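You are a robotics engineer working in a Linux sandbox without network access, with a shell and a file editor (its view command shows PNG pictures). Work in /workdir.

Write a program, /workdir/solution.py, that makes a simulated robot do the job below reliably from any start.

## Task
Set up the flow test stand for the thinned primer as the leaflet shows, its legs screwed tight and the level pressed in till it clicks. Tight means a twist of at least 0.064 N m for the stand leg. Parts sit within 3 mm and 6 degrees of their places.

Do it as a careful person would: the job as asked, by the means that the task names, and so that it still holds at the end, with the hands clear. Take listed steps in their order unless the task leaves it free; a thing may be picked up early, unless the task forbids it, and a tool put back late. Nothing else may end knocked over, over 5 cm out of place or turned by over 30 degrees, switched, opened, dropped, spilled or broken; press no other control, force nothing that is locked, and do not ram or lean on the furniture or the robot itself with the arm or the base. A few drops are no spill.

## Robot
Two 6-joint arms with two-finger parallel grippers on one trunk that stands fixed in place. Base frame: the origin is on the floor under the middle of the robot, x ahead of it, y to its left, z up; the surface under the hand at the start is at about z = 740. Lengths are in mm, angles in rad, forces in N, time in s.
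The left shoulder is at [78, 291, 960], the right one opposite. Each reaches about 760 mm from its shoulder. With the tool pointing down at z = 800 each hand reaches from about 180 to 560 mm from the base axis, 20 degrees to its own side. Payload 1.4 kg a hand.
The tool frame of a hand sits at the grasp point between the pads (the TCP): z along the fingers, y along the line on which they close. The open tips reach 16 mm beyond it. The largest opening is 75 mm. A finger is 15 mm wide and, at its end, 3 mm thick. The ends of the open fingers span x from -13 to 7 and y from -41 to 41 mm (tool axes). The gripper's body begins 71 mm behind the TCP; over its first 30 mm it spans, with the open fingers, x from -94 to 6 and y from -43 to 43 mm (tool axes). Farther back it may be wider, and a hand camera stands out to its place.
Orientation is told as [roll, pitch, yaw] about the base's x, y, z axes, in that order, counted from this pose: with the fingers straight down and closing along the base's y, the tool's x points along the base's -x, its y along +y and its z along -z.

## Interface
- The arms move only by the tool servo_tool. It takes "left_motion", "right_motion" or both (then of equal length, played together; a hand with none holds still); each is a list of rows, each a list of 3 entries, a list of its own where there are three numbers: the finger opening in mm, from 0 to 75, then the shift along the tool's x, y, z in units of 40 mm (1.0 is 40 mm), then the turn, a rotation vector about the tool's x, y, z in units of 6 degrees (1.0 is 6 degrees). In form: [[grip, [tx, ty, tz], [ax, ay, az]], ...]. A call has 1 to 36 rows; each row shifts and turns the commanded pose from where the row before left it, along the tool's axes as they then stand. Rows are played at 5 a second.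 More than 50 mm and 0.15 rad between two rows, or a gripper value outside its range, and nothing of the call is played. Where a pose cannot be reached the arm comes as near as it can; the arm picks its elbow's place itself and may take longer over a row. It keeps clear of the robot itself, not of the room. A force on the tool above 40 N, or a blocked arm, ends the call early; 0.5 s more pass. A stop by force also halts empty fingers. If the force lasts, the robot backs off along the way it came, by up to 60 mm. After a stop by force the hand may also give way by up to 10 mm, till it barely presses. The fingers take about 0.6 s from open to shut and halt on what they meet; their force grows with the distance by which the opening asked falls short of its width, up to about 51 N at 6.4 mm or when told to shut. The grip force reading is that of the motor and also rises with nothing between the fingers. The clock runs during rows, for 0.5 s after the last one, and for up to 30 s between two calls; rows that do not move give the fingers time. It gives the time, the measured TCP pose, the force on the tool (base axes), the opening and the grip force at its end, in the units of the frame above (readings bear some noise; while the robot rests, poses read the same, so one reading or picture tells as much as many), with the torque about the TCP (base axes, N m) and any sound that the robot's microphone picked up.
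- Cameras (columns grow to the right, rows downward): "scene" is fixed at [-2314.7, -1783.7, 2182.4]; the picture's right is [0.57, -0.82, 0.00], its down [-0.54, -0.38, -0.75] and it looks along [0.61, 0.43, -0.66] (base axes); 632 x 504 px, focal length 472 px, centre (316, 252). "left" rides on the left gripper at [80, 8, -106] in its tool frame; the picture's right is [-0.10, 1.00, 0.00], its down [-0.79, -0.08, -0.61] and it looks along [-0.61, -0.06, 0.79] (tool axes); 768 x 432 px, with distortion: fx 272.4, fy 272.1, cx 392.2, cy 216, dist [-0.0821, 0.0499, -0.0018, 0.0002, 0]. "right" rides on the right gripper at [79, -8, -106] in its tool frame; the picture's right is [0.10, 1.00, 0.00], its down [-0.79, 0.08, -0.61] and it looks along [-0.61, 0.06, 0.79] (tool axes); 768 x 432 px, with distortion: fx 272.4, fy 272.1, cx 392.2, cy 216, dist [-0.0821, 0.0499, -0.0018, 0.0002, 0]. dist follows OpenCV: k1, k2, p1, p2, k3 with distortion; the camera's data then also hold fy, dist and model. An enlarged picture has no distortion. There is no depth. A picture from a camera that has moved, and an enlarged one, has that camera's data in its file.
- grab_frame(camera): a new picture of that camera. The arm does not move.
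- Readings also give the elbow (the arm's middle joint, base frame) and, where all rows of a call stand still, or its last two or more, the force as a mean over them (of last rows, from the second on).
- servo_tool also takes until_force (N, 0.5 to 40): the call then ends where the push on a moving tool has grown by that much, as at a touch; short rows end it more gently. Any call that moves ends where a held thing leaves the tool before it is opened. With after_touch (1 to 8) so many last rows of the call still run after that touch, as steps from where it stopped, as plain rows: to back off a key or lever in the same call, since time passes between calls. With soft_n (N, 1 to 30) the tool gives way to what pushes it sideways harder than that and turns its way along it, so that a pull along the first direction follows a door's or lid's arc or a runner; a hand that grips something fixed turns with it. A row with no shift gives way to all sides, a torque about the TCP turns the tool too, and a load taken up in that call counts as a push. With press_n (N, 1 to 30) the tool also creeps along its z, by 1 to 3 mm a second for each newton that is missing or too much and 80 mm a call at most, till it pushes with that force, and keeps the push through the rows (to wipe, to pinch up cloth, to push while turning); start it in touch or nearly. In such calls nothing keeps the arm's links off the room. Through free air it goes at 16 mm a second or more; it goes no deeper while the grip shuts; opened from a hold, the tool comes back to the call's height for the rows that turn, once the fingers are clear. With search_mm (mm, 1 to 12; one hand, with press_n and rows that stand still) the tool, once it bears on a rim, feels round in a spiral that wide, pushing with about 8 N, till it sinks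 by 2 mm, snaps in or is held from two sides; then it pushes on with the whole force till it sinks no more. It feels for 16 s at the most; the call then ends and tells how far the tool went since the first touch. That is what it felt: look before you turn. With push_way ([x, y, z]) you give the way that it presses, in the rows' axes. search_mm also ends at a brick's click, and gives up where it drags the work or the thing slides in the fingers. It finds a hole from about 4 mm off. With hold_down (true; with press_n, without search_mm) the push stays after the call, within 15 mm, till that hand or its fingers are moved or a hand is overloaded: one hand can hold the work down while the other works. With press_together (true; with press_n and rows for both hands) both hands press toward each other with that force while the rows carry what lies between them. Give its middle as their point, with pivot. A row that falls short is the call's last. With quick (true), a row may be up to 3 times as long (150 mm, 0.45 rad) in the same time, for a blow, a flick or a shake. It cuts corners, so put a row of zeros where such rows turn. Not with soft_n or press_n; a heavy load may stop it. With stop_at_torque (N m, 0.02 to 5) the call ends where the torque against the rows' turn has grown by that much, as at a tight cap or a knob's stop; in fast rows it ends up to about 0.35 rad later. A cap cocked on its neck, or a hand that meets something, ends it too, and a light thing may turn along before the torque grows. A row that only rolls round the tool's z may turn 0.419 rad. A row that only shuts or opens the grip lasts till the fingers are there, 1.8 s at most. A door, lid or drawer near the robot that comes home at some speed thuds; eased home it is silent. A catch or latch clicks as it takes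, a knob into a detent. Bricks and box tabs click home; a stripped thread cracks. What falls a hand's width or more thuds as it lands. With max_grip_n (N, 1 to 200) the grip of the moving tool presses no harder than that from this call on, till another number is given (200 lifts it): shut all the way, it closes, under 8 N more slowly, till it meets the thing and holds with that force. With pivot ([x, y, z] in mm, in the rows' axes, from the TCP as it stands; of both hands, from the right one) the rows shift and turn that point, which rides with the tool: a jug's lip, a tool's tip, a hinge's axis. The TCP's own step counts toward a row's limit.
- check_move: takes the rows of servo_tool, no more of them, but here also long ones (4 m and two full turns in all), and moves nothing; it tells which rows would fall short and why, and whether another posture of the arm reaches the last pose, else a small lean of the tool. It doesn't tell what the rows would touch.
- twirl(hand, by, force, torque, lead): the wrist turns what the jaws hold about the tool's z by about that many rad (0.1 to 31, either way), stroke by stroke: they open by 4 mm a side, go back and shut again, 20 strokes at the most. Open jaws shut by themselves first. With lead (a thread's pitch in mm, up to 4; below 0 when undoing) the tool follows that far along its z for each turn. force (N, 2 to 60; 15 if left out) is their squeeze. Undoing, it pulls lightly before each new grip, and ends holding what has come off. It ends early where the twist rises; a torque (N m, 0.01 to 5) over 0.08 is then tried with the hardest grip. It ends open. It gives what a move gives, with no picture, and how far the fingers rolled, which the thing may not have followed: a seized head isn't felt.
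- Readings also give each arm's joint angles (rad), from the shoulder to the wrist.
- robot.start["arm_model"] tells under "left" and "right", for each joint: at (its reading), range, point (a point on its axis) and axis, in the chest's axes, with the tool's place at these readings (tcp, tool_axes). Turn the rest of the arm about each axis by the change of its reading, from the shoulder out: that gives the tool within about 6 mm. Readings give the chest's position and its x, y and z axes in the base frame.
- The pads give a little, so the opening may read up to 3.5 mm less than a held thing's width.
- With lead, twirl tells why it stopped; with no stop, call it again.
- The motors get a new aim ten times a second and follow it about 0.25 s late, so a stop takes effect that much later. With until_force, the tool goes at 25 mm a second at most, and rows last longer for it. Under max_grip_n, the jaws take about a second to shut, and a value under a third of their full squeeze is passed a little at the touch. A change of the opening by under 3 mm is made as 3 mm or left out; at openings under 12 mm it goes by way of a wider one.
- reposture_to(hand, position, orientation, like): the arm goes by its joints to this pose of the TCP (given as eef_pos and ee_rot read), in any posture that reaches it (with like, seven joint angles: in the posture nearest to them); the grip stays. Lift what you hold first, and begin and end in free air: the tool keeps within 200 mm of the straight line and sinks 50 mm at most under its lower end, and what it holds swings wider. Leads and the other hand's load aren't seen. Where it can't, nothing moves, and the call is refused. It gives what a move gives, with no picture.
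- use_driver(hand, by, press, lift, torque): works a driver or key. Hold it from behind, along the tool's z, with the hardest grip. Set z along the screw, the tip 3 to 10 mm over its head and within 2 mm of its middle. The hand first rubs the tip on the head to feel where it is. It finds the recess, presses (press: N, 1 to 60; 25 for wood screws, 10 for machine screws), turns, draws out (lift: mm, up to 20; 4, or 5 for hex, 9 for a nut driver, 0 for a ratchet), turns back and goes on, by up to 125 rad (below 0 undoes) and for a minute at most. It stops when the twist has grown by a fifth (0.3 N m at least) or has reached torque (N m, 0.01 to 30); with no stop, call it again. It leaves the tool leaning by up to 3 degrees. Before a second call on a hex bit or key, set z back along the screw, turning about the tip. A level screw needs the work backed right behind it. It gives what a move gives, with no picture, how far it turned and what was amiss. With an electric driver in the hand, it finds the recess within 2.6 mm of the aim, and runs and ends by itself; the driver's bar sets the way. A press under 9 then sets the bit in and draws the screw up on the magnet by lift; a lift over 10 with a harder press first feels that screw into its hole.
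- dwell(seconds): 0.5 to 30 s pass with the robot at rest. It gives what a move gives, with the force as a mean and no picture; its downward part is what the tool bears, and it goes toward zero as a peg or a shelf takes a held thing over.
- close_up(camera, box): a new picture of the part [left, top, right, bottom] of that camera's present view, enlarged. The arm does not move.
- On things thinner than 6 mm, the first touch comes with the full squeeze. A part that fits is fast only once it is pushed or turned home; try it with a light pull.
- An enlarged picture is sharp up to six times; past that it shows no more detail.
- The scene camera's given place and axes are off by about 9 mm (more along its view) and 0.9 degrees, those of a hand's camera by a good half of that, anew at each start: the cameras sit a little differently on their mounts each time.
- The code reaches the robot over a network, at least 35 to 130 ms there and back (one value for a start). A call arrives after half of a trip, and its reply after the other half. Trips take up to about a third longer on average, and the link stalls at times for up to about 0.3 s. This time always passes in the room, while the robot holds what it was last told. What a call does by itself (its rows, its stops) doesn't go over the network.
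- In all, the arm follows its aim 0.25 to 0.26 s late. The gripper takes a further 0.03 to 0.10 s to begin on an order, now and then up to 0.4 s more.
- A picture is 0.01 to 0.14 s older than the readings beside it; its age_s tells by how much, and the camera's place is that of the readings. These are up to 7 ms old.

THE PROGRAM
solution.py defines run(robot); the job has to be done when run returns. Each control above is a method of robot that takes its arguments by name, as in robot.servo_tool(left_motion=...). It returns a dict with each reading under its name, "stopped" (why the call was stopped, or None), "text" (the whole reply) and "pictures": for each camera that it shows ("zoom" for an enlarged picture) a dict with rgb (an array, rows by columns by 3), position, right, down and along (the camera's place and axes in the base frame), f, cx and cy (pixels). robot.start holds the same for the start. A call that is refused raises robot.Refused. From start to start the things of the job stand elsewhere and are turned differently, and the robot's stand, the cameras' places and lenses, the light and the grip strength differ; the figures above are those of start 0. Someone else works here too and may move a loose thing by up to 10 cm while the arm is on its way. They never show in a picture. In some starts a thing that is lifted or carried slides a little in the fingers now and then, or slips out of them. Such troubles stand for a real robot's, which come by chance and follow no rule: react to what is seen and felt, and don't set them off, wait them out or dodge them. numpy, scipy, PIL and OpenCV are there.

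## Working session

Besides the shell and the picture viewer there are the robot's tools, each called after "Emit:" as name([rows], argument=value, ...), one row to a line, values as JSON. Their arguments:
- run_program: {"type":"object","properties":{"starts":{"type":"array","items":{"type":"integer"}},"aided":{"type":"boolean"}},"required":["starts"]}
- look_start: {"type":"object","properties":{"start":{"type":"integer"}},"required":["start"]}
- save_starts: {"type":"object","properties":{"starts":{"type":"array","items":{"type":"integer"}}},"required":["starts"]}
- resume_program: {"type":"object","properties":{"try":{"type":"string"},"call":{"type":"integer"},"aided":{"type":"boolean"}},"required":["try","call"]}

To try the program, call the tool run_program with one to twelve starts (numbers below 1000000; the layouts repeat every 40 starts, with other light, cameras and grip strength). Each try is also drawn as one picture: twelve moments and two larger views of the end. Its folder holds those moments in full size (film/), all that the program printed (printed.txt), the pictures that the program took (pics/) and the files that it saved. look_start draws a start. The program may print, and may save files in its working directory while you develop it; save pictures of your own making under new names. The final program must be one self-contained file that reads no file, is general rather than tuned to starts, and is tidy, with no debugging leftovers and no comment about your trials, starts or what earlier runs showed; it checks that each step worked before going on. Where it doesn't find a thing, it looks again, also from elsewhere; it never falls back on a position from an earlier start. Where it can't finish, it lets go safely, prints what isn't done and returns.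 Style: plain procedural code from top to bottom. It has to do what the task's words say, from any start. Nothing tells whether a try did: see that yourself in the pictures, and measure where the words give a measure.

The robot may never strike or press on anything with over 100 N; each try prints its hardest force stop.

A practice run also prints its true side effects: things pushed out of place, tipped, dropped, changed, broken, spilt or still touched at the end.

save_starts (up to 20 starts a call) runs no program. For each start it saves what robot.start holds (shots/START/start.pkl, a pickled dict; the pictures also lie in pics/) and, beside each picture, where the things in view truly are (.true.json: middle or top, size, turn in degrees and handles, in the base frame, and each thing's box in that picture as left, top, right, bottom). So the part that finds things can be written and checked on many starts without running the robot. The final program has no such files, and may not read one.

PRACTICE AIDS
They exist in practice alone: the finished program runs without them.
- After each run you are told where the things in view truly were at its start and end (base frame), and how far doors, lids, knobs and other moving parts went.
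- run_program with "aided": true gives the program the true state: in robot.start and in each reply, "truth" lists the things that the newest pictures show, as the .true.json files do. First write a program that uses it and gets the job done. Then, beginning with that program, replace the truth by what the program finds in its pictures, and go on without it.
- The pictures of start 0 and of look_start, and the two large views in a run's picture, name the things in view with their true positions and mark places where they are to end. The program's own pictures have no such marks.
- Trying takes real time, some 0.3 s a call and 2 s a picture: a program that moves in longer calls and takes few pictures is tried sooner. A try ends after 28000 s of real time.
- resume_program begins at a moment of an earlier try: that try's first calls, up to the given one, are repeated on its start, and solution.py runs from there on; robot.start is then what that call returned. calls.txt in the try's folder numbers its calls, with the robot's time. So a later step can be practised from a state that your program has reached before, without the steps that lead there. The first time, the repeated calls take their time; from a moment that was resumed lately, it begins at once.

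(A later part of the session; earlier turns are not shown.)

```bash
cd /workdir; ls; wc -l src/*.py; cat build.py; cat ed.py
```

```text
arm0.pkl
arm1.pkl
armfit0.py
armfit1.py
ba.pkl
ba0.py
ba1.py
ba2.pkl
ba2.py
base.py
build.py
cal0.py
cr.py
cr2.py
ed.py
edge.py
fing.py
fing2.py
fview.py
g1.py
g2.py
gal.py
gal2.py
geo.pkl
geo.py
geo2.py
geo3.py
hull.py
kin.py
lf.py
lg
lib.py
lib0.py
mont.py
obs.pkl
off.py
ov.py
pics
pl.py
prof.py
prof2.py
rect.py
rect2.py
runs
sheet.py
shots
showlog.py
solids.py
solution.py
sp.py
src
start0
stiff.py
t_common.py
t_creep.py
t_grip.py
t_land.py
t_leg.py
t_leg2.py
t_round.py
t_scr.py
t_survey.py
tmp_a.py
top.py
unw.py
v
why.py
  234 src/10_geometry.py
   72 src/20_drawings.py
  167 src/30_arms.py
  124 src/40_driving.py
  187 src/50_seeing.py
  233 src/55_planning.py
   47 src/58_parts.py
  205 src/60_finding.py
  264 src/70_handling.py
  121 src/72_looking.py
  119 src/80_job.py
 1773 total
import glob,sys
# build.py [main file]  -> solution.py ; lib.py holds the library alone
lib=''.join(open(f).read() for f in sorted(glob.glob('/workdir/src/[1-8]*.py')))
open('/workdir/lib.py','w').write(lib)
extra=''.join(open(f).read() for f in sys.argv[1:])
open('/workdir/solution.py','w').write(lib+extra)
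def sub(f,*pairs):
    f=f if '/' in f or f.startswith('t_') else '/workdir/src/'+f
    s=open(f).read()
    for a,b in zip(pairs[::2],pairs[1::2]):
        assert a in s,(f,a)
        s=s.replace(a,b)
    open(f,'w').write(s)
def cut(f,a,b,new):
    f=f if '/' in f or f.startswith('t_') else '/workdir/src/'+f
    s=open(f).read(); i=s.index(a); j=s.index(b,i) if b else len(s)
    open(f,'w').write(s[:i]+new+s[j:])
```

```bash
cd /workdir; cat src/10_geometry.py src/20_drawings.py src/30_arms.py src/40_driving.py
```

```text
"""Sets up the flow test stand as its leaflet shows.

The hand cameras find everything by fitting drawings of the parts to the edges
in their pictures. The same fits show where the hands truly are, so each look
also corrects the arms' readings. Lengths are in mm, angles in rad. Poses are
4 x 4 frames in the bench frame: its origin lies on the bench top under the
beaker's seat, with x away from the robot, y to the left and z up.
"""
from itertools import chain, islice, product

import cv2
import numpy as np
from numpy.linalg import inv, norm
from scipy.spatial import ConvexHull
from scipy.spatial.transform import Rotation

X, Y, Z = np.eye(3)
HANDS = ("left", "right")
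DICE = np.random.default_rng(0)


# ---------------------------------------------------------------- frames

def shift(x=0.0, y=0.0, z=0.0):
    place = np.stack(np.broadcast_arrays(x, y, z), -1)
    T = np.tile(np.eye(4), place.shape[:-1] + (1, 1))
    T[..., :3, 3] = place
    return T


def spin(axis, angle):
    """Frames turned about the x (0), y (1) or z (2) axis."""
    T = np.tile(np.eye(4), np.shape(angle) + (1, 1))
    i, j = (axis + 1) % 3, (axis + 2) % 3
    T[..., i, i] = T[..., j, j] = np.cos(angle)
    T[..., j, i] = np.sin(angle)
    T[..., i, j] = -np.sin(angle)
    return T


def motion(step, about=np.zeros(3)):
    """The frame that turns by the vector step[3:] about a point and shifts by step[:3]."""
    T = np.eye(4)
    T[:3, :3] = cv2.Rodrigues(np.array(step[3:], float))[0]
    T[:3, 3] = about + step[:3] - T[:3, :3] @ about
    return T


def step_between(A, B):
    """The shift and turn that take frame A to frame B."""
    turn = Rotation.from_matrix(B[:3, :3] @ A[:3, :3].T).as_rotvec()
    return np.r_[B[:3, 3] - A[:3, 3], turn]


def carry(T, points):
    return np.atleast_2d(points) @ np.swapaxes(T[..., :3, :3], -1, -2) + T[..., None, :3, 3]


def spread(place, turn):
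    """Covariance of a step, from its deviations in mm and rad."""
    return np.diag(np.r_[np.ones(3) * place, np.ones(3) * turn] ** 2 + 1e-12)


def tilt(T):
    return np.arccos(np.clip(T[..., 2, 2], -1, 1))


# ---------------------------------------------------------------- solids

def turned(profile, x=0.0, y=0.0, drawn=True):
    """A solid of revolution from its (radius, height) profile."""
    profile = np.array(profile, float)
    r = profile[:, 0].max()
    return dict(profile=profile, at=np.array([x, y, 0.0]), drawn=drawn,
                low=np.array([x - r, y - r, profile[:, 1].min()]),
                high=np.array([x + r, y + r, profile[:, 1].max()]))


def disc(r, z, x=0.0, y=0.0):
    return turned([(r, z), (0, z)], x, y)


def rod(r, z0, z1, x=0.0, y=0.0):
    return turned([(0, z0), (r, z0), (r, z1), (0, z1)], x, y, drawn=False)


def hull(corners, lines=(), bore=0.0):
    """A convex solid, drawn by the given lines, with a round hole through its middle."""
    corners = np.array(corners, float)
    planes = np.unique(ConvexHull(corners).equations.round(6), axis=0)
    return dict(corners=corners, planes=planes, lines=np.array(lines, float), bore=bore,
                drawn=len(lines) > 0, low=corners.min(0), high=corners.max(0))


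def block(x0, x1, y0, y1, z0, z1, drawn=True, bore=0.0):
    corners = np.array([(x, y, z) for x in (x0, x1) for y in (y0, y1) for z in (z0, z1)])
    lines = [corners[[i, i | bit]] for i in range(8) for bit in (1, 2, 4) if not i & bit]
    if z1 - z0 < 0.5:
        lines = [line for line in lines if line[:, 2].min() == z1]
    return hull(corners, lines if drawn else (), bore)


def along(a, b, pace):
    """Points and directions along a line."""
    length = norm(b - a)
    n = max(1, round(length / pace))
    return np.c_[a + np.outer((np.arange(n) + 0.5) / n, b - a), np.tile((b - a) / length, (n, 1))]


def outline(solid, eye, pace):
    """Points and directions along a solid's edges and its contour for that eye."""
    if "planes" in solid:
        return [along(a, b, pace) for a, b in solid["lines"]]
    at, profile = solid["at"], solid["profile"]
    e = eye - at
    curves = []
    for r, z in np.unique(profile[profile[:, 0] > 0], axis=0):
        a = np.linspace(0, 2 * np.pi, max(8, round(2 * np.pi * r / pace)), endpoint=False)
        c, s = np.cos(a), np.sin(a)
        curves.append(np.stack([at[0] + r * c, at[1] + r * s, z + 0 * a, -s, c, 0 * a], 1))
    for (r0, z0), (r1, z1) in zip(profile, profile[1:]):
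        if z1 - z0 > 2:
            c = (r0 + (r1 - r0) / (z1 - z0) * (e[2] - z0)) / (np.hypot(e[0], e[1]) + 1e-9)
            for side in (1, -1) if abs(c) < 1 else ():
                a = np.arctan2(e[1], e[0]) + side * np.arccos(c)
                out = np.array([np.cos(a), np.sin(a), 0])
                curves.append(along(at + r0 * out + z0 * Z, at + r1 * out + z1 * Z, pace))
    return curves


def hides(solid, eye, points):
    """Which of the points the solid hides from the eye."""
    ray = eye - points
    near = 0.3 / norm(ray, axis=1)
    with np.errstate(all="ignore"):
        if "planes" in solid:
            planes = solid["planes"]
            slope = ray @ planes[:, :3].T + 1e-12
            t = -(points @ planes[:, :3].T + planes[:, 3] + 0.03) / slope
            t0 = np.maximum(np.where(slope < 0, t, 0).max(1), 0.1 * near)
            t1 = np.minimum(np.where(slope > 0, t, 1).min(1), 1)
            middle = (solid["low"] + solid["high"]) / 2
            wide = [norm((points - middle + ray * t[:, None])[:, :2], axis=1) for t in (t0, t1)]
            return (t0 < t1) & (np.maximum(*wide) > solid["bore"] + 0.05)
        p = points - solid["at"]
        hit = np.zeros(len(p), bool)
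        for (r0, z0), (r1, z1) in zip(solid["profile"], solid["profile"][1:]):
            if z0 == z1:
                t = (z0 - p[:, 2]) / ray[:, 2]
                r = np.hypot(p[:, 0] + t * ray[:, 0], p[:, 1] + t * ray[:, 1])
                hit |= (t > near) & (t < 1) & ((r - r0) * (r - r1) < 0)
                continue
            k = (r1 - r0) / (z1 - z0)
            r, rise = r0 + k * (p[:, 2] - z0), k * ray[:, 2]
            a = ray[:, 0] ** 2 + ray[:, 1] ** 2 - rise ** 2
            b = p[:, 0] * ray[:, 0] + p[:, 1] * ray[:, 1] - r * rise
            root = np.sqrt(b * b - a * (p[:, 0] ** 2 + p[:, 1] ** 2 - r * r))
            for t in ((root - b) / a, (-root - b) / a):
                z = p[:, 2] + t * ray[:, 2]
                hit |= (t > near) & (t < 1) & ((z - z0) * (z - z1) < 0)
        return hit


def distance(solid, points):
    """How far the points lie outside the solid; negative within."""
    if "planes" in solid:
        outside = (points @ solid["planes"][:, :3].T + solid["planes"][:, 3]).max(1)
        if solid["bore"]:
            middle = (solid["low"] + solid["high"]) / 2
            outside = np.maximum(outside, solid["bore"] - norm((points - middle)[:, :2], axis=1))
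        return outside
    r, z = norm((points - solid["at"])[:, :2], axis=1), points[:, 2]
    least, within = np.full(len(r), np.inf), np.zeros(len(r), bool)
    for (r0, z0), (r1, z1) in zip(solid["profile"], solid["profile"][1:]):
        dr, dz = r1 - r0, z1 - z0
        t = np.clip(((r - r0) * dr + (z - z0) * dz) / (dr * dr + dz * dz), 0, 1)
        least = np.minimum(least, np.hypot(r - r0 - t * dr, z - z0 - t * dz))
        if dz:
            within ^= ((z0 > z) != (z1 > z)) & (r0 + dr * (z - z0) / dz > r)
    return np.where(within, -least, least)


def skin(solids, pace):
    """Points spread over the solids' surfaces."""
    points = []
    for solid in solids:
        if "planes" in solid:
            for a, b, c in solid["corners"][ConvexHull(solid["corners"]).simplices]:
                n = int(max(norm(b - a), norm(c - a), norm(c - b)) / pace * 2) + 1
                points += [a + (b - a) * i / n + (c - a) * j / n
                           for i in range(n + 1) for j in range(n + 1 - i)]
            continue
        for a, b in zip(solid["profile"], solid["profile"][1:]):
            for r, z in np.linspace(a, b, int(norm(b - a) / pace) + 2):
                turn = np.linspace(0, 2 * np.pi, int(2 * np.pi * r / pace) + 1, endpoint=False)
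                points += list(solid["at"] + np.c_[r * np.cos(turn), r * np.sin(turn), z + 0 * turn])
    points = np.array(points)
    points = points[np.argsort(-norm(points - points.mean(0), axis=1))]
    kept = points[np.unique(np.floor(points / pace), axis=0, return_index=True)[1]]
    return np.vstack([kept, points[ConvexHull(points).vertices]])


def hidden(things, eye, points):
    """Which of the points any of the things hides from the eye."""
    gone = np.zeros(len(points), bool)
    ray = points - eye
    ray /= norm(ray, axis=1)[:, None]
    for thing in things:
        back = inv(thing["T"])
        own_eye, own_points, own_ray = carry(back, eye)[0], carry(back, points), ray @ back[:3, :3].T
        for solid in thing["solids"]:
            middle, size = (solid["low"] + solid["high"]) / 2 - own_eye, solid["high"] - solid["low"]
            near = np.flatnonzero((middle @ middle - (own_ray @ middle) ** 2 < size @ size / 4) & ~gone)
            if len(near):
                gone[near] = hides(solid, own_eye, own_points[near])
    return gone


def clearance(T, points, things, enough):
    """For each frame, how far the points that ride on it keep from the things."""
    least = np.full(len(T), float(enough))
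    middle = (points.min(0) + points.max(0)) / 2
    size = norm(points - middle, axis=1).max()
    for thing in things:
        own = inv(thing["T"]) @ T
        centres = carry(own, middle)[:, 0]
        for solid in thing["solids"]:
            low, high = solid["low"], solid["high"]
            rows = np.flatnonzero(norm(centres - np.clip(centres, low, high), axis=1) < size + least)
            if len(rows):
                moved = carry(own[rows], points)
                near = np.nonzero(((moved > low - enough) & (moved < high + enough)).all(2))
                np.minimum.at(least, rows[near[0]], distance(solid, moved[near]))
    return least


# ---------------------------------------------------------------- drawings of the bench and the parts

PLATE_TOP, TRAY_TOP = 12.0, 6.0
STUDS = [(54.0, 0.0), (-22.82, 48.94), (-22.82, -48.94)]
SOCKET = (-48.0, 0.0)
BRACKETS = (5.1, -105.1)
LEG_PEGS, RING_PEG = [(-150, 140), (-150, 190), (-150, 240)], (10, 190)


def board(x0, x1, y0, y1, low, top, screw_inset, screw_top):
    """A board that is screwed to the bench at its corners."""
    return [block(x0, x1, y0, y1, low, top)] + [
        disc(3.3, screw_top, x, y)
        for x in (x0 + screw_inset[0], x1 - screw_inset[0])
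        for y in (y0 + screw_inset[1], y1 - screw_inset[1])]


def holder(x, half, top, bore):
    return [block(x - half, x + half, -240 - half, -240 + half, TRAY_TOP, top, bore=bore),
            disc(bore, top, x, -240), disc(bore, TRAY_TOP, x, -240)]


BASE_PLATE = (
    board(-64.6, 79.5, -144.5, 79.5, 1.5, 11.1, (10.55, 11.5), 13.15)
    + [turned([(31.8, 12), (31.8, 19), (29, 19), (27, 17.15), (27, 12)])]
    + [turned([(3, 12), (3, 22.7), (2, 24.2), (0, 24.2)], x, y) for x, y in STUDS]
    + [block(-28.73, 39.02, y, y + 2.7, 12, 19.9) for y in (-131.02, -81.98)]
    + [block(x, x + 2.7, y, y + 11, 12, 19.9) for x in (-28.73, 36.32) for y in (-128.32, -92.98)])
LEG_TRAY = board(-185, 80, 110, 270, 1, 5.9, (8, 8), 7.15)
HOLDER_STRIP = (board(-185, 80, -285, -195, 1, 5.9, (8, 8), 7.15)
                + holder(30, 32.7, 58, 25.7) + holder(-70, 29, 20, 22) + holder(-150, 17.7, 18, 4.6))
GUN_TRAY = board(-190, 115, -625, -420, 1, 5.9, (8, 8), 7.15)
BENCH_TOP = (-238, 445, -420, 440)
ROOM = [block(-238, 445, -1500, 440, -60, 0, False),
        block(-900, 500, 440, 500, -60, 900, False),
        block(445, 500, -1500, 440, -60, 900, False)]
SPRAY_GUN = [block(-180, 105, -615, -432, 0, 62, False),
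             block(-180, 350, -1200, -630, 0, 280, False),
             block(125, 350, -1000, -510, 0, 280, False)]
CHEST = [block(-200, 135, -120, 120, 300, 1150, False)]
SHEET = [(-97.5, 210, 1), (-97.5, -210, 1), (36.5, -210, 266), (36.5, 210, 266)]
LEAFLET = [hull(SHEET + [(96.5, 210, 0), (96.5, -210, 0)], [(SHEET[i - 1], SHEET[i]) for i in range(4)])]

LEG = [turned([(0, 0), (8, 0), (8, 13), (8, 80.8), (9, 80.8), (9, 110), (4, 110), (4, 122.5), (2.5, 124), (0, 124)])]
BEAKER = [turned([(0, 0), (26, 0), (26, 15), (26, 27), (26, 39), (26, 51), (26, 60), (24, 60), (24, 2), (0, 2)])]
CUP = [turned([(0, 0), (5.2, 0), (5.2, 6.5), (25, 22), (25, 50), (29, 50), (29, 66), (22.9, 66), (21.8, 65),
               (21.8, 23), (0, 9)])]
SIEVE = [turned([(0, 0), (19.9, 0), (22.2, 12), (29, 12), (29, 28), (26.9, 28), (18.4, 1.2), (0, 1.2)])]
LEVEL = [turned([(0, 0), (3.85, 0), (3.85, 8.5), (11, 8.5), (11, 19.9), (10.4, 20.6), (9, 21), (4, 21),
                 (2.4, 21), (0, 21)])]
RING = ([turned([(25.7, 0), (68, 0), (68, 8), (25.7, 8), (25.7, 0)]),
         turned([(10.8, 8), (10.8, 10.7), (4.5, 10.7), (0, 10.7)], *SOCKET)]
        + [disc(4.6, 8, x, y) for x, y in STUDS])
WATCH = [hull([(sx * (30 - a), sy * (22 - b), 8.5 + sz * (8.5 - c))
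               for sx in (1, -1) for sy in (1, -1) for sz in (1, -1)
               for a, b, c in ((0, 3, 3), (3, 0, 3), (3, 3, 0))],
              [*block(-29.3, 29.3, -21.3, 21.3, 15.9, 16)["lines"], *block(-30, 30, -22, 22, 1.9, 2)["lines"]]),
         block(1.5, 22.5, -18, 18, 17, 17.4), disc(5.5, 18, -16, 10), disc(5.5, 18, -16, -10)]

FINGER_EDGE = np.array([
    (5.95, 24.93, -54.45), (5.88, 19.88, -41.94), (5.88, 13.09, -25.98), (5.54, 7.39, -11.23),
    (5.66, 4.87, 3.02), (5.8, 2.66, 14.56), (4.93, 0.17, 15.37), (-3.1, 0, 14.99), (-8.05, 0, 11.1),
    (-17.46, 0, 0.95), (-30.97, 0.89, -14.03), (-44.06, 1.75, -29.46)])
FINGER_CUTS = [(16, -6, 2.9), (0, -19.5, 5.6), (-11, -29.5, 7.6), (-38, -58, 18.5), (-55, -96, 25.5), (-63, -96, 25.5)]
FINGER = [hull([(x, y, z) for z, back, thick in pair for x in (back, 6) for y in (0, thick)])
          for pair in zip(FINGER_CUTS, FINGER_CUTS[1:])]
FINGER_EDGES = hull(FINGER[0]["corners"], list(zip(FINGER_EDGE, FINGER_EDGE[1:])))
PALM = [block(-95, 6, -43, 43, -87, -60, False), block(-96, -44, -22, 22, -108, -87, False),
        rod(31, -200, -87, -44)]
CAMERA = [block(-20, 75, -13, 13, -128, -116, False), block(68, 106, -24, 24, -141, -103, False)]


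# ---------------------------------------------------------------- the arms, as read and as they truly stand

SHOULDERS = {"left": np.array([60.0, 300, 960]), "right": np.array([60.0, -300, 960])}
FLANGE = shift(166.3, 0, -44) @ spin(1, np.pi / 2)
JOINT_LOW = np.array([-2.5, -1.535, 0.035, -1.535, -1.535, -2.059])
JOINT_HIGH = np.array([2.5, 2.059, 3.054, 1.535, 1.535, 2.059])
JOINT_AXES = (2, 1, 1, 1, 2, 0)
FRICTION = np.array([0.004, 0.013, 0.011, 0.008, 0.007, 0.005])
TOOL_DOWN = np.diag([-1.0, 1, -1, 1])

# What may be wrong in one arm's readings: joint zeros, sag, play, its base and its hand.
ARM_ERRORS = np.r_[[0.04] * 6, [0.01] * 6, [0.003] * 6, [1.0] * 3, [0.7] * 3, [0.004] * 3]
ERRORS = np.r_[300, 300, 6, 0.002, 0.002, 0.5, ARM_ERRORS, ARM_ERRORS]

STATE = {}
ARMS = {}
THINGS = {}


def hand_pose(x, y, z, pitch, yaw):
    """A tool frame with the fingers leaning forward by pitch, toward the heading yaw."""
    return shift(x, y, z) @ spin(2, yaw) @ spin(1, -pitch) @ TOOL_DOWN


def links(hand, q):
    """The frames of the six joints and of the tool, in the robot's base frame."""
    q = np.asarray(q)
    offsets = (SHOULDERS[hand], (20, 0, 0), (264, 0, 0), (245, 0, 60), (74, 0, 0), (0, 0, 0))
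    frames, T = [], np.eye(4)
    for j, (offset, axis) in enumerate(zip(offsets, JOINT_AXES)):
        T = T @ shift(*offset) @ spin(axis, q[..., j] - (np.pi / 2 if j == 1 else 0))
        frames.append(T)
    return frames + [T @ FLANGE]


def jacobian(frames):
    """How the tool shifts and turns with each joint."""
    axes = np.array([F[:3, axis] for F, axis in zip(frames, JOINT_AXES)])
    return np.c_[np.cross(axes, frames[6][:3, 3] - np.array([F[:3, 3] for F in frames[:6]])), axes].T


def joints(hand, T):
    """The joint angles for tool frames in the base frame, and their room to the nearest limit."""
    T = T @ inv(FLANGE)
    wrist = T[..., :3, 3] - SHOULDERS[hand]
    swing = np.arctan2(wrist[..., 1], wrist[..., 0])
    M = spin(2, -swing) @ T
    dip = np.arctan2(-M[..., 2, 0], M[..., 0, 0])
    dip = (dip + np.pi / 2) % (2 * np.pi) - np.pi / 2
    out = np.hypot(wrist[..., 0], wrist[..., 1]) - 20 - 74 * np.cos(dip)
    down = -wrist[..., 2] - 74 * np.sin(dip)
    upper, fore, crank = 264, np.hypot(245, 60), np.arctan2(60, 245)
    stretch = (out ** 2 + down ** 2 - upper ** 2 - fore ** 2) / (2 * upper * fore)
    bend = np.arccos(np.clip(stretch, -1, 1))
    lift = np.arctan2(down, out) - np.arctan2(fore * np.sin(bend), upper + fore * np.cos(bend))
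    q = np.stack([swing, lift + np.pi / 2, bend + crank, dip - lift - bend - crank,
                  np.arcsin(np.clip(M[..., 1, 0], -1, 1)), np.arctan2(-M[..., 1, 2], M[..., 1, 1])], -1)
    room = np.minimum(q - JOINT_LOW, JOINT_HIGH - q).min(-1)
    return q, np.minimum(room, 2 * (0.97 - stretch))


def arm_errors(hand):
    return slice(6, 33) if hand == "left" else slice(33, 60)


def levers(hand, q):
    """How much the arm's weight loads each joint."""
    frames = links(hand, q)
    mass = frames[6][..., :3, :] @ np.array([-44, 0, -110, 1])
    return np.stack([np.cross(mass - T[..., :3, 3], -Z / 400)[..., None, :] @ T[..., :3, axis, None]
                     for T, axis in zip(frames, JOINT_AXES)], -1)[..., 0, 0, :]


def mounts(hand):
    """Where the arm's base stands in the bench frame, and the hand on its flange."""
    errors = STATE["errors"]
    own = errors[arm_errors(hand)]
    return STATE["base"] @ shift(*own[18:21]), motion(own[21:27])


def misread(hand, q, push):
    own = STATE["errors"][arm_errors(hand)]
    return own[:6] + own[6:12] * levers(hand, q) + own[12:18] * push


def true_links(hand, q, push=0.0):
    """The frames of the joints and the tool in the bench frame, for joint angles as read."""
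    base, mount = mounts(hand)
    frames = [base @ T for T in links(hand, q + misread(hand, q, push))]
    return frames[:6] + [frames[6] @ mount]


def true_joints(hand, T):
    """The joint angles, as they will be read, that bring the tool to frames in the bench frame."""
    base, mount = mounts(hand)
    q, room = joints(hand, inv(base) @ T @ inv(mount))
    q = q - misread(hand, q, 0.0)
    return q, np.minimum(room, np.minimum(q - JOINT_LOW, JOINT_HIGH - q).min(-1))


def pushing(hand):
    """Which way each motor leans against its joint's friction."""
    return np.clip((ARMS[hand]["aim"] - ARMS[hand]["q"]) / FRICTION, -1, 1)


def tool(hand):
    """Where the tool is now: by the corrected readings and the last look from near this posture."""
    arm = ARMS[hand]
    T = true_links(hand, arm["q"], pushing(hand))[6]
    q, miss = arm["miss"]
    return motion(miss * np.exp(-4 * np.sum((arm["q"] - q) ** 2)), T[:3, 3]) @ T


def sensitivity(hand, q, push):
    """The tool's frame, and how it moves with each of the errors."""
    frames = true_links(hand, q, push)
    T, by_joint = frames[6], jacobian(frames)
    J = np.zeros((6, len(ERRORS)))
    J[:, :6] = np.eye(6)
    J[:3, 3:6] = np.cross(np.eye(3), T[:3, 3]).T
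    J[:, arm_errors(hand)] = np.c_[by_joint, by_joint * levers(hand, q), by_joint * push,
                                   np.r_[STATE["base"][:3, :3], np.zeros((3, 3))], np.kron(np.eye(2), T[:3, :3])]
    return T, J


def calibrate():
    """Fits the robot's place and the errors of its readings to all sightings of the hands."""
    for _ in range(2):
        known = np.diag(ERRORS ** -2.0)
        pull = -known @ STATE["errors"]
        for hand, q, push, seen, doubt in STATE["sightings"]:
            T, J = sensitivity(hand, q, push)
            miss, weight = step_between(T, seen), inv(doubt + spread(0.4, 0.003))
            weight /= 1 + (miss @ weight @ miss / 40 if len(STATE["sightings"]) > 8 else 0)
            known += J.T @ weight @ J
            pull += J.T @ weight @ miss
        STATE["doubt"] = inv(known)
        step = STATE["doubt"] @ pull
        STATE["errors"] += step
        STATE["base"] = motion(step[:6]) @ STATE["base"]


def tool_doubt(hand):
    """The covariance of the tool's pose as the corrected readings give it."""
    J = sensitivity(hand, ARMS[hand]["q"], pushing(hand))[1]
    return J @ STATE["doubt"] @ J.T + spread(0.8, 0.005)


def gripper(T, gap):
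    """The hand with its fingers that far open, as things."""
    return [dict(solids=PALM + CAMERA, T=T)] + [
        dict(solids=FINGER, T=T @ np.diag([1, side, 1, 1]) @ shift(0, gap / 2, 0)) for side in (1, -1)]


def forearm(hand):
    """An arm's links and its hand, as things."""
    frames = true_links(hand, ARMS[hand]["q"])
    return [dict(solids=[block(-45, 310, -42, 42, -42, 42, False)], T=frames[1]),
            dict(solids=[block(-45, 285, -40, 40, -42, 98, False)], T=frames[2]),
            dict(solids=[block(-40, 110, -38, 38, -40, 105, False)], T=frames[3])
            ] + gripper(frames[6], ARMS[hand]["gap"])


def other(hand):
    return HANDS[1 - HANDS.index(hand)]


# ---------------------------------------------------------------- driving the arms

WEIGHTS = np.array([1, 1, 0.45, 40, 40, 40])


class Trouble(Exception):
    """A step did not go as it should."""


def read(reply):
    """Takes the joint angles from a reply, refined by its reading of the tool's position."""
    STATE["reply"] = reply
    for hand, side in zip(HANDS, (1, -1)):
        q = np.delete(reply[hand + "_joint angles"], 2) - [0, 0, 0, 0, np.pi / 2, 0]
        q *= [-side, 1, 1, 1, side, -side]
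        frames = links(hand, q)
        J = jacobian(frames)[:3]
        q += J.T @ np.linalg.solve(J @ J.T + 6e4 * np.eye(3), reply[hand + "_eef_pos"] - frames[6][:3, 3])
        ARMS[hand].update(q=q, gap=reply[hand + "_finger_gap"])


def wake(robot):
    STATE.clear()
    THINGS.clear()
    STATE.update(robot=robot, errors=np.zeros(len(ERRORS)), doubt=np.diag(ERRORS ** 2), sightings=[],
                 base=shift(0, 0, -740), heard="", whim=0.0)
    for hand in HANDS:
        ARMS[hand] = dict(grip=75.0, miss=(np.zeros(6), np.zeros(6)), holds=None)
    read(robot.start)
    for arm in ARMS.values():
        arm["aim"] = arm["q"].copy()


def paced(hand, path, speed):
    """Joint angles along a path from where the arm stands, one set for each row, easing in and out."""
    path = np.vstack([ARMS[hand]["q"], path])
    fine = np.vstack([np.linspace(a, b, 12, endpoint=False) for a, b in zip(path, path[1:])] + [path[-1]])
    T = links(hand, fine)[6]
    turn = Rotation.from_matrix(T[1:, :3, :3] @ np.swapaxes(T[:-1, :3, :3], 1, 2)).magnitude()
    effort = np.max([norm(np.diff(T[:, :3, 3], axis=0), axis=1), 270 * turn,
                     200 * np.abs(np.diff(fine, axis=0)).max(1)], 0)
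    covered = np.r_[0, np.cumsum(effort + 1e-9)]
    n = int(covered[-1] / speed) + (4 if covered[-1] > speed / 2 else 1)
    stride = np.minimum(np.minimum(np.arange(n) + 1, n - np.arange(n)), 3)
    marks = np.cumsum(stride) / stride.sum() * covered[-1]
    return np.array([np.interp(marks, covered, column) for column in fine.T]).T


def play(hand, aims, **options):
    """Plays a list of aims (joint angles) for a hand, in the steps of 0.1 mm and 0.01 degrees that the robot takes."""
    arm = ARMS[hand]
    for first in range(0, len(aims), 36):
        rows, command = [], links(hand, arm["aim"])[6]
        for T in links(hand, aims[first:first + 36])[6]:
            step = inv(command) @ T
            way, turn = step[:3, 3].round(1), Rotation.from_matrix(step[:3, :3]).as_rotvec(degrees=True).round(2)
            rows.append([arm["grip"], (way / 40).tolist(), (turn / 6).tolist()])
            command = command @ motion(np.r_[way, np.radians(turn)])
        reply = STATE["robot"].servo_tool(**{hand + "_motion": rows}, **options)
        read(reply)
        arm["aim"] = joints(hand, command)[0]
        STATE["heard"] += reply["text"]
        if reply["stopped"]:
            arm["aim"] = arm["q"].copy()
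            if "left the tool" in reply["stopped"]:
                arm["holds"] = None
            raise Trouble(f"the {hand} arm was stopped: {reply['stopped']}")


def set_grip(hand, gap, force=None):
    ARMS[hand]["grip"] = float(np.clip(gap, 0, 75))
    play(hand, [ARMS[hand]["aim"]] * 2, **({"max_grip_n": force} if force else {}))


def follow(hand, path, speed, free=True):
    """Moves through joint angles; each motor is aimed ahead by as much as its friction holds it back."""
    arm = ARMS[hand]
    rows = np.vstack([arm["q"], paced(hand, path, speed)])
    lean, aims = arm["aim"] - arm["q"], []
    for i in range(1, len(rows)):
        ahead = rows[min(i + 2, len(rows) - 1)] - rows[max(i - 3, 0)]
        way = np.sign(ahead) * (np.abs(ahead) > 0.001)
        drag = FRICTION * np.minimum(0.4 + np.abs(ahead) / FRICTION / 2, 1)
        lean = np.where(way * lean < drag * way ** 2, way * drag, lean)
        aims.append(rows[i] + lean)
    play(hand, aims + aims[-1:])
    if free:
        lean = arm["aim"] - arm["q"]
        lean += 0.2 * (np.abs(ahead) > 0.01) * (way * FRICTION - lean)
        arm["aim"] = arm["q"] + np.clip(lean, -1.6 * FRICTION, 1.6 * FRICTION)


def line(hand, *goals):
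    """The joint angles that take the tool straight from pose to pose."""
    poses = [tool(hand)]
    for goal in goals:
        start = poses[-1]
        step = step_between(start, goal)
        parts = np.linspace(0, 1, 2 + int(norm(step[:3]) / 10 + norm(step[3:]) / 0.1))[1:]
        poses += [motion(part * step, start[:3, 3]) @ start for part in parts]
    q, room = true_joints(hand, np.array(poses))
    if room[1:].min() < min(room[0], 0) - 0.02:
        raise Trouble(f"the {hand} arm does not reach that far")
    return q[1:] + ARMS[hand]["q"] - q[0]


def nudge(hand, goal, point, free=True):
    """One move toward a pose, minding most a point that rides on the tool; tells how far off the tool was."""
    here = tool(hand) @ point
    miss = WEIGHTS * step_between(here, goal @ point)
    if norm(miss) > 5:
        return follow(hand, line(hand, goal), 8.0, free)
    J = WEIGHTS[:, None] * jacobian(true_links(hand, ARMS[hand]["q"])[:6] + [here])
    follow(hand, [ARMS[hand]["q"] + np.linalg.solve(J.T @ J + 2500 * np.eye(6), J.T @ miss)], 8.0, free)


def glide(hand, goal, within=1.5, point=np.eye(4), rounds=8):
    """Brings the tool straight to a pose in free air."""
    for _ in range(rounds):
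        if norm(WEIGHTS * step_between(tool(hand) @ point, goal @ point)) < within:
            break
        nudge(hand, goal, point)
```

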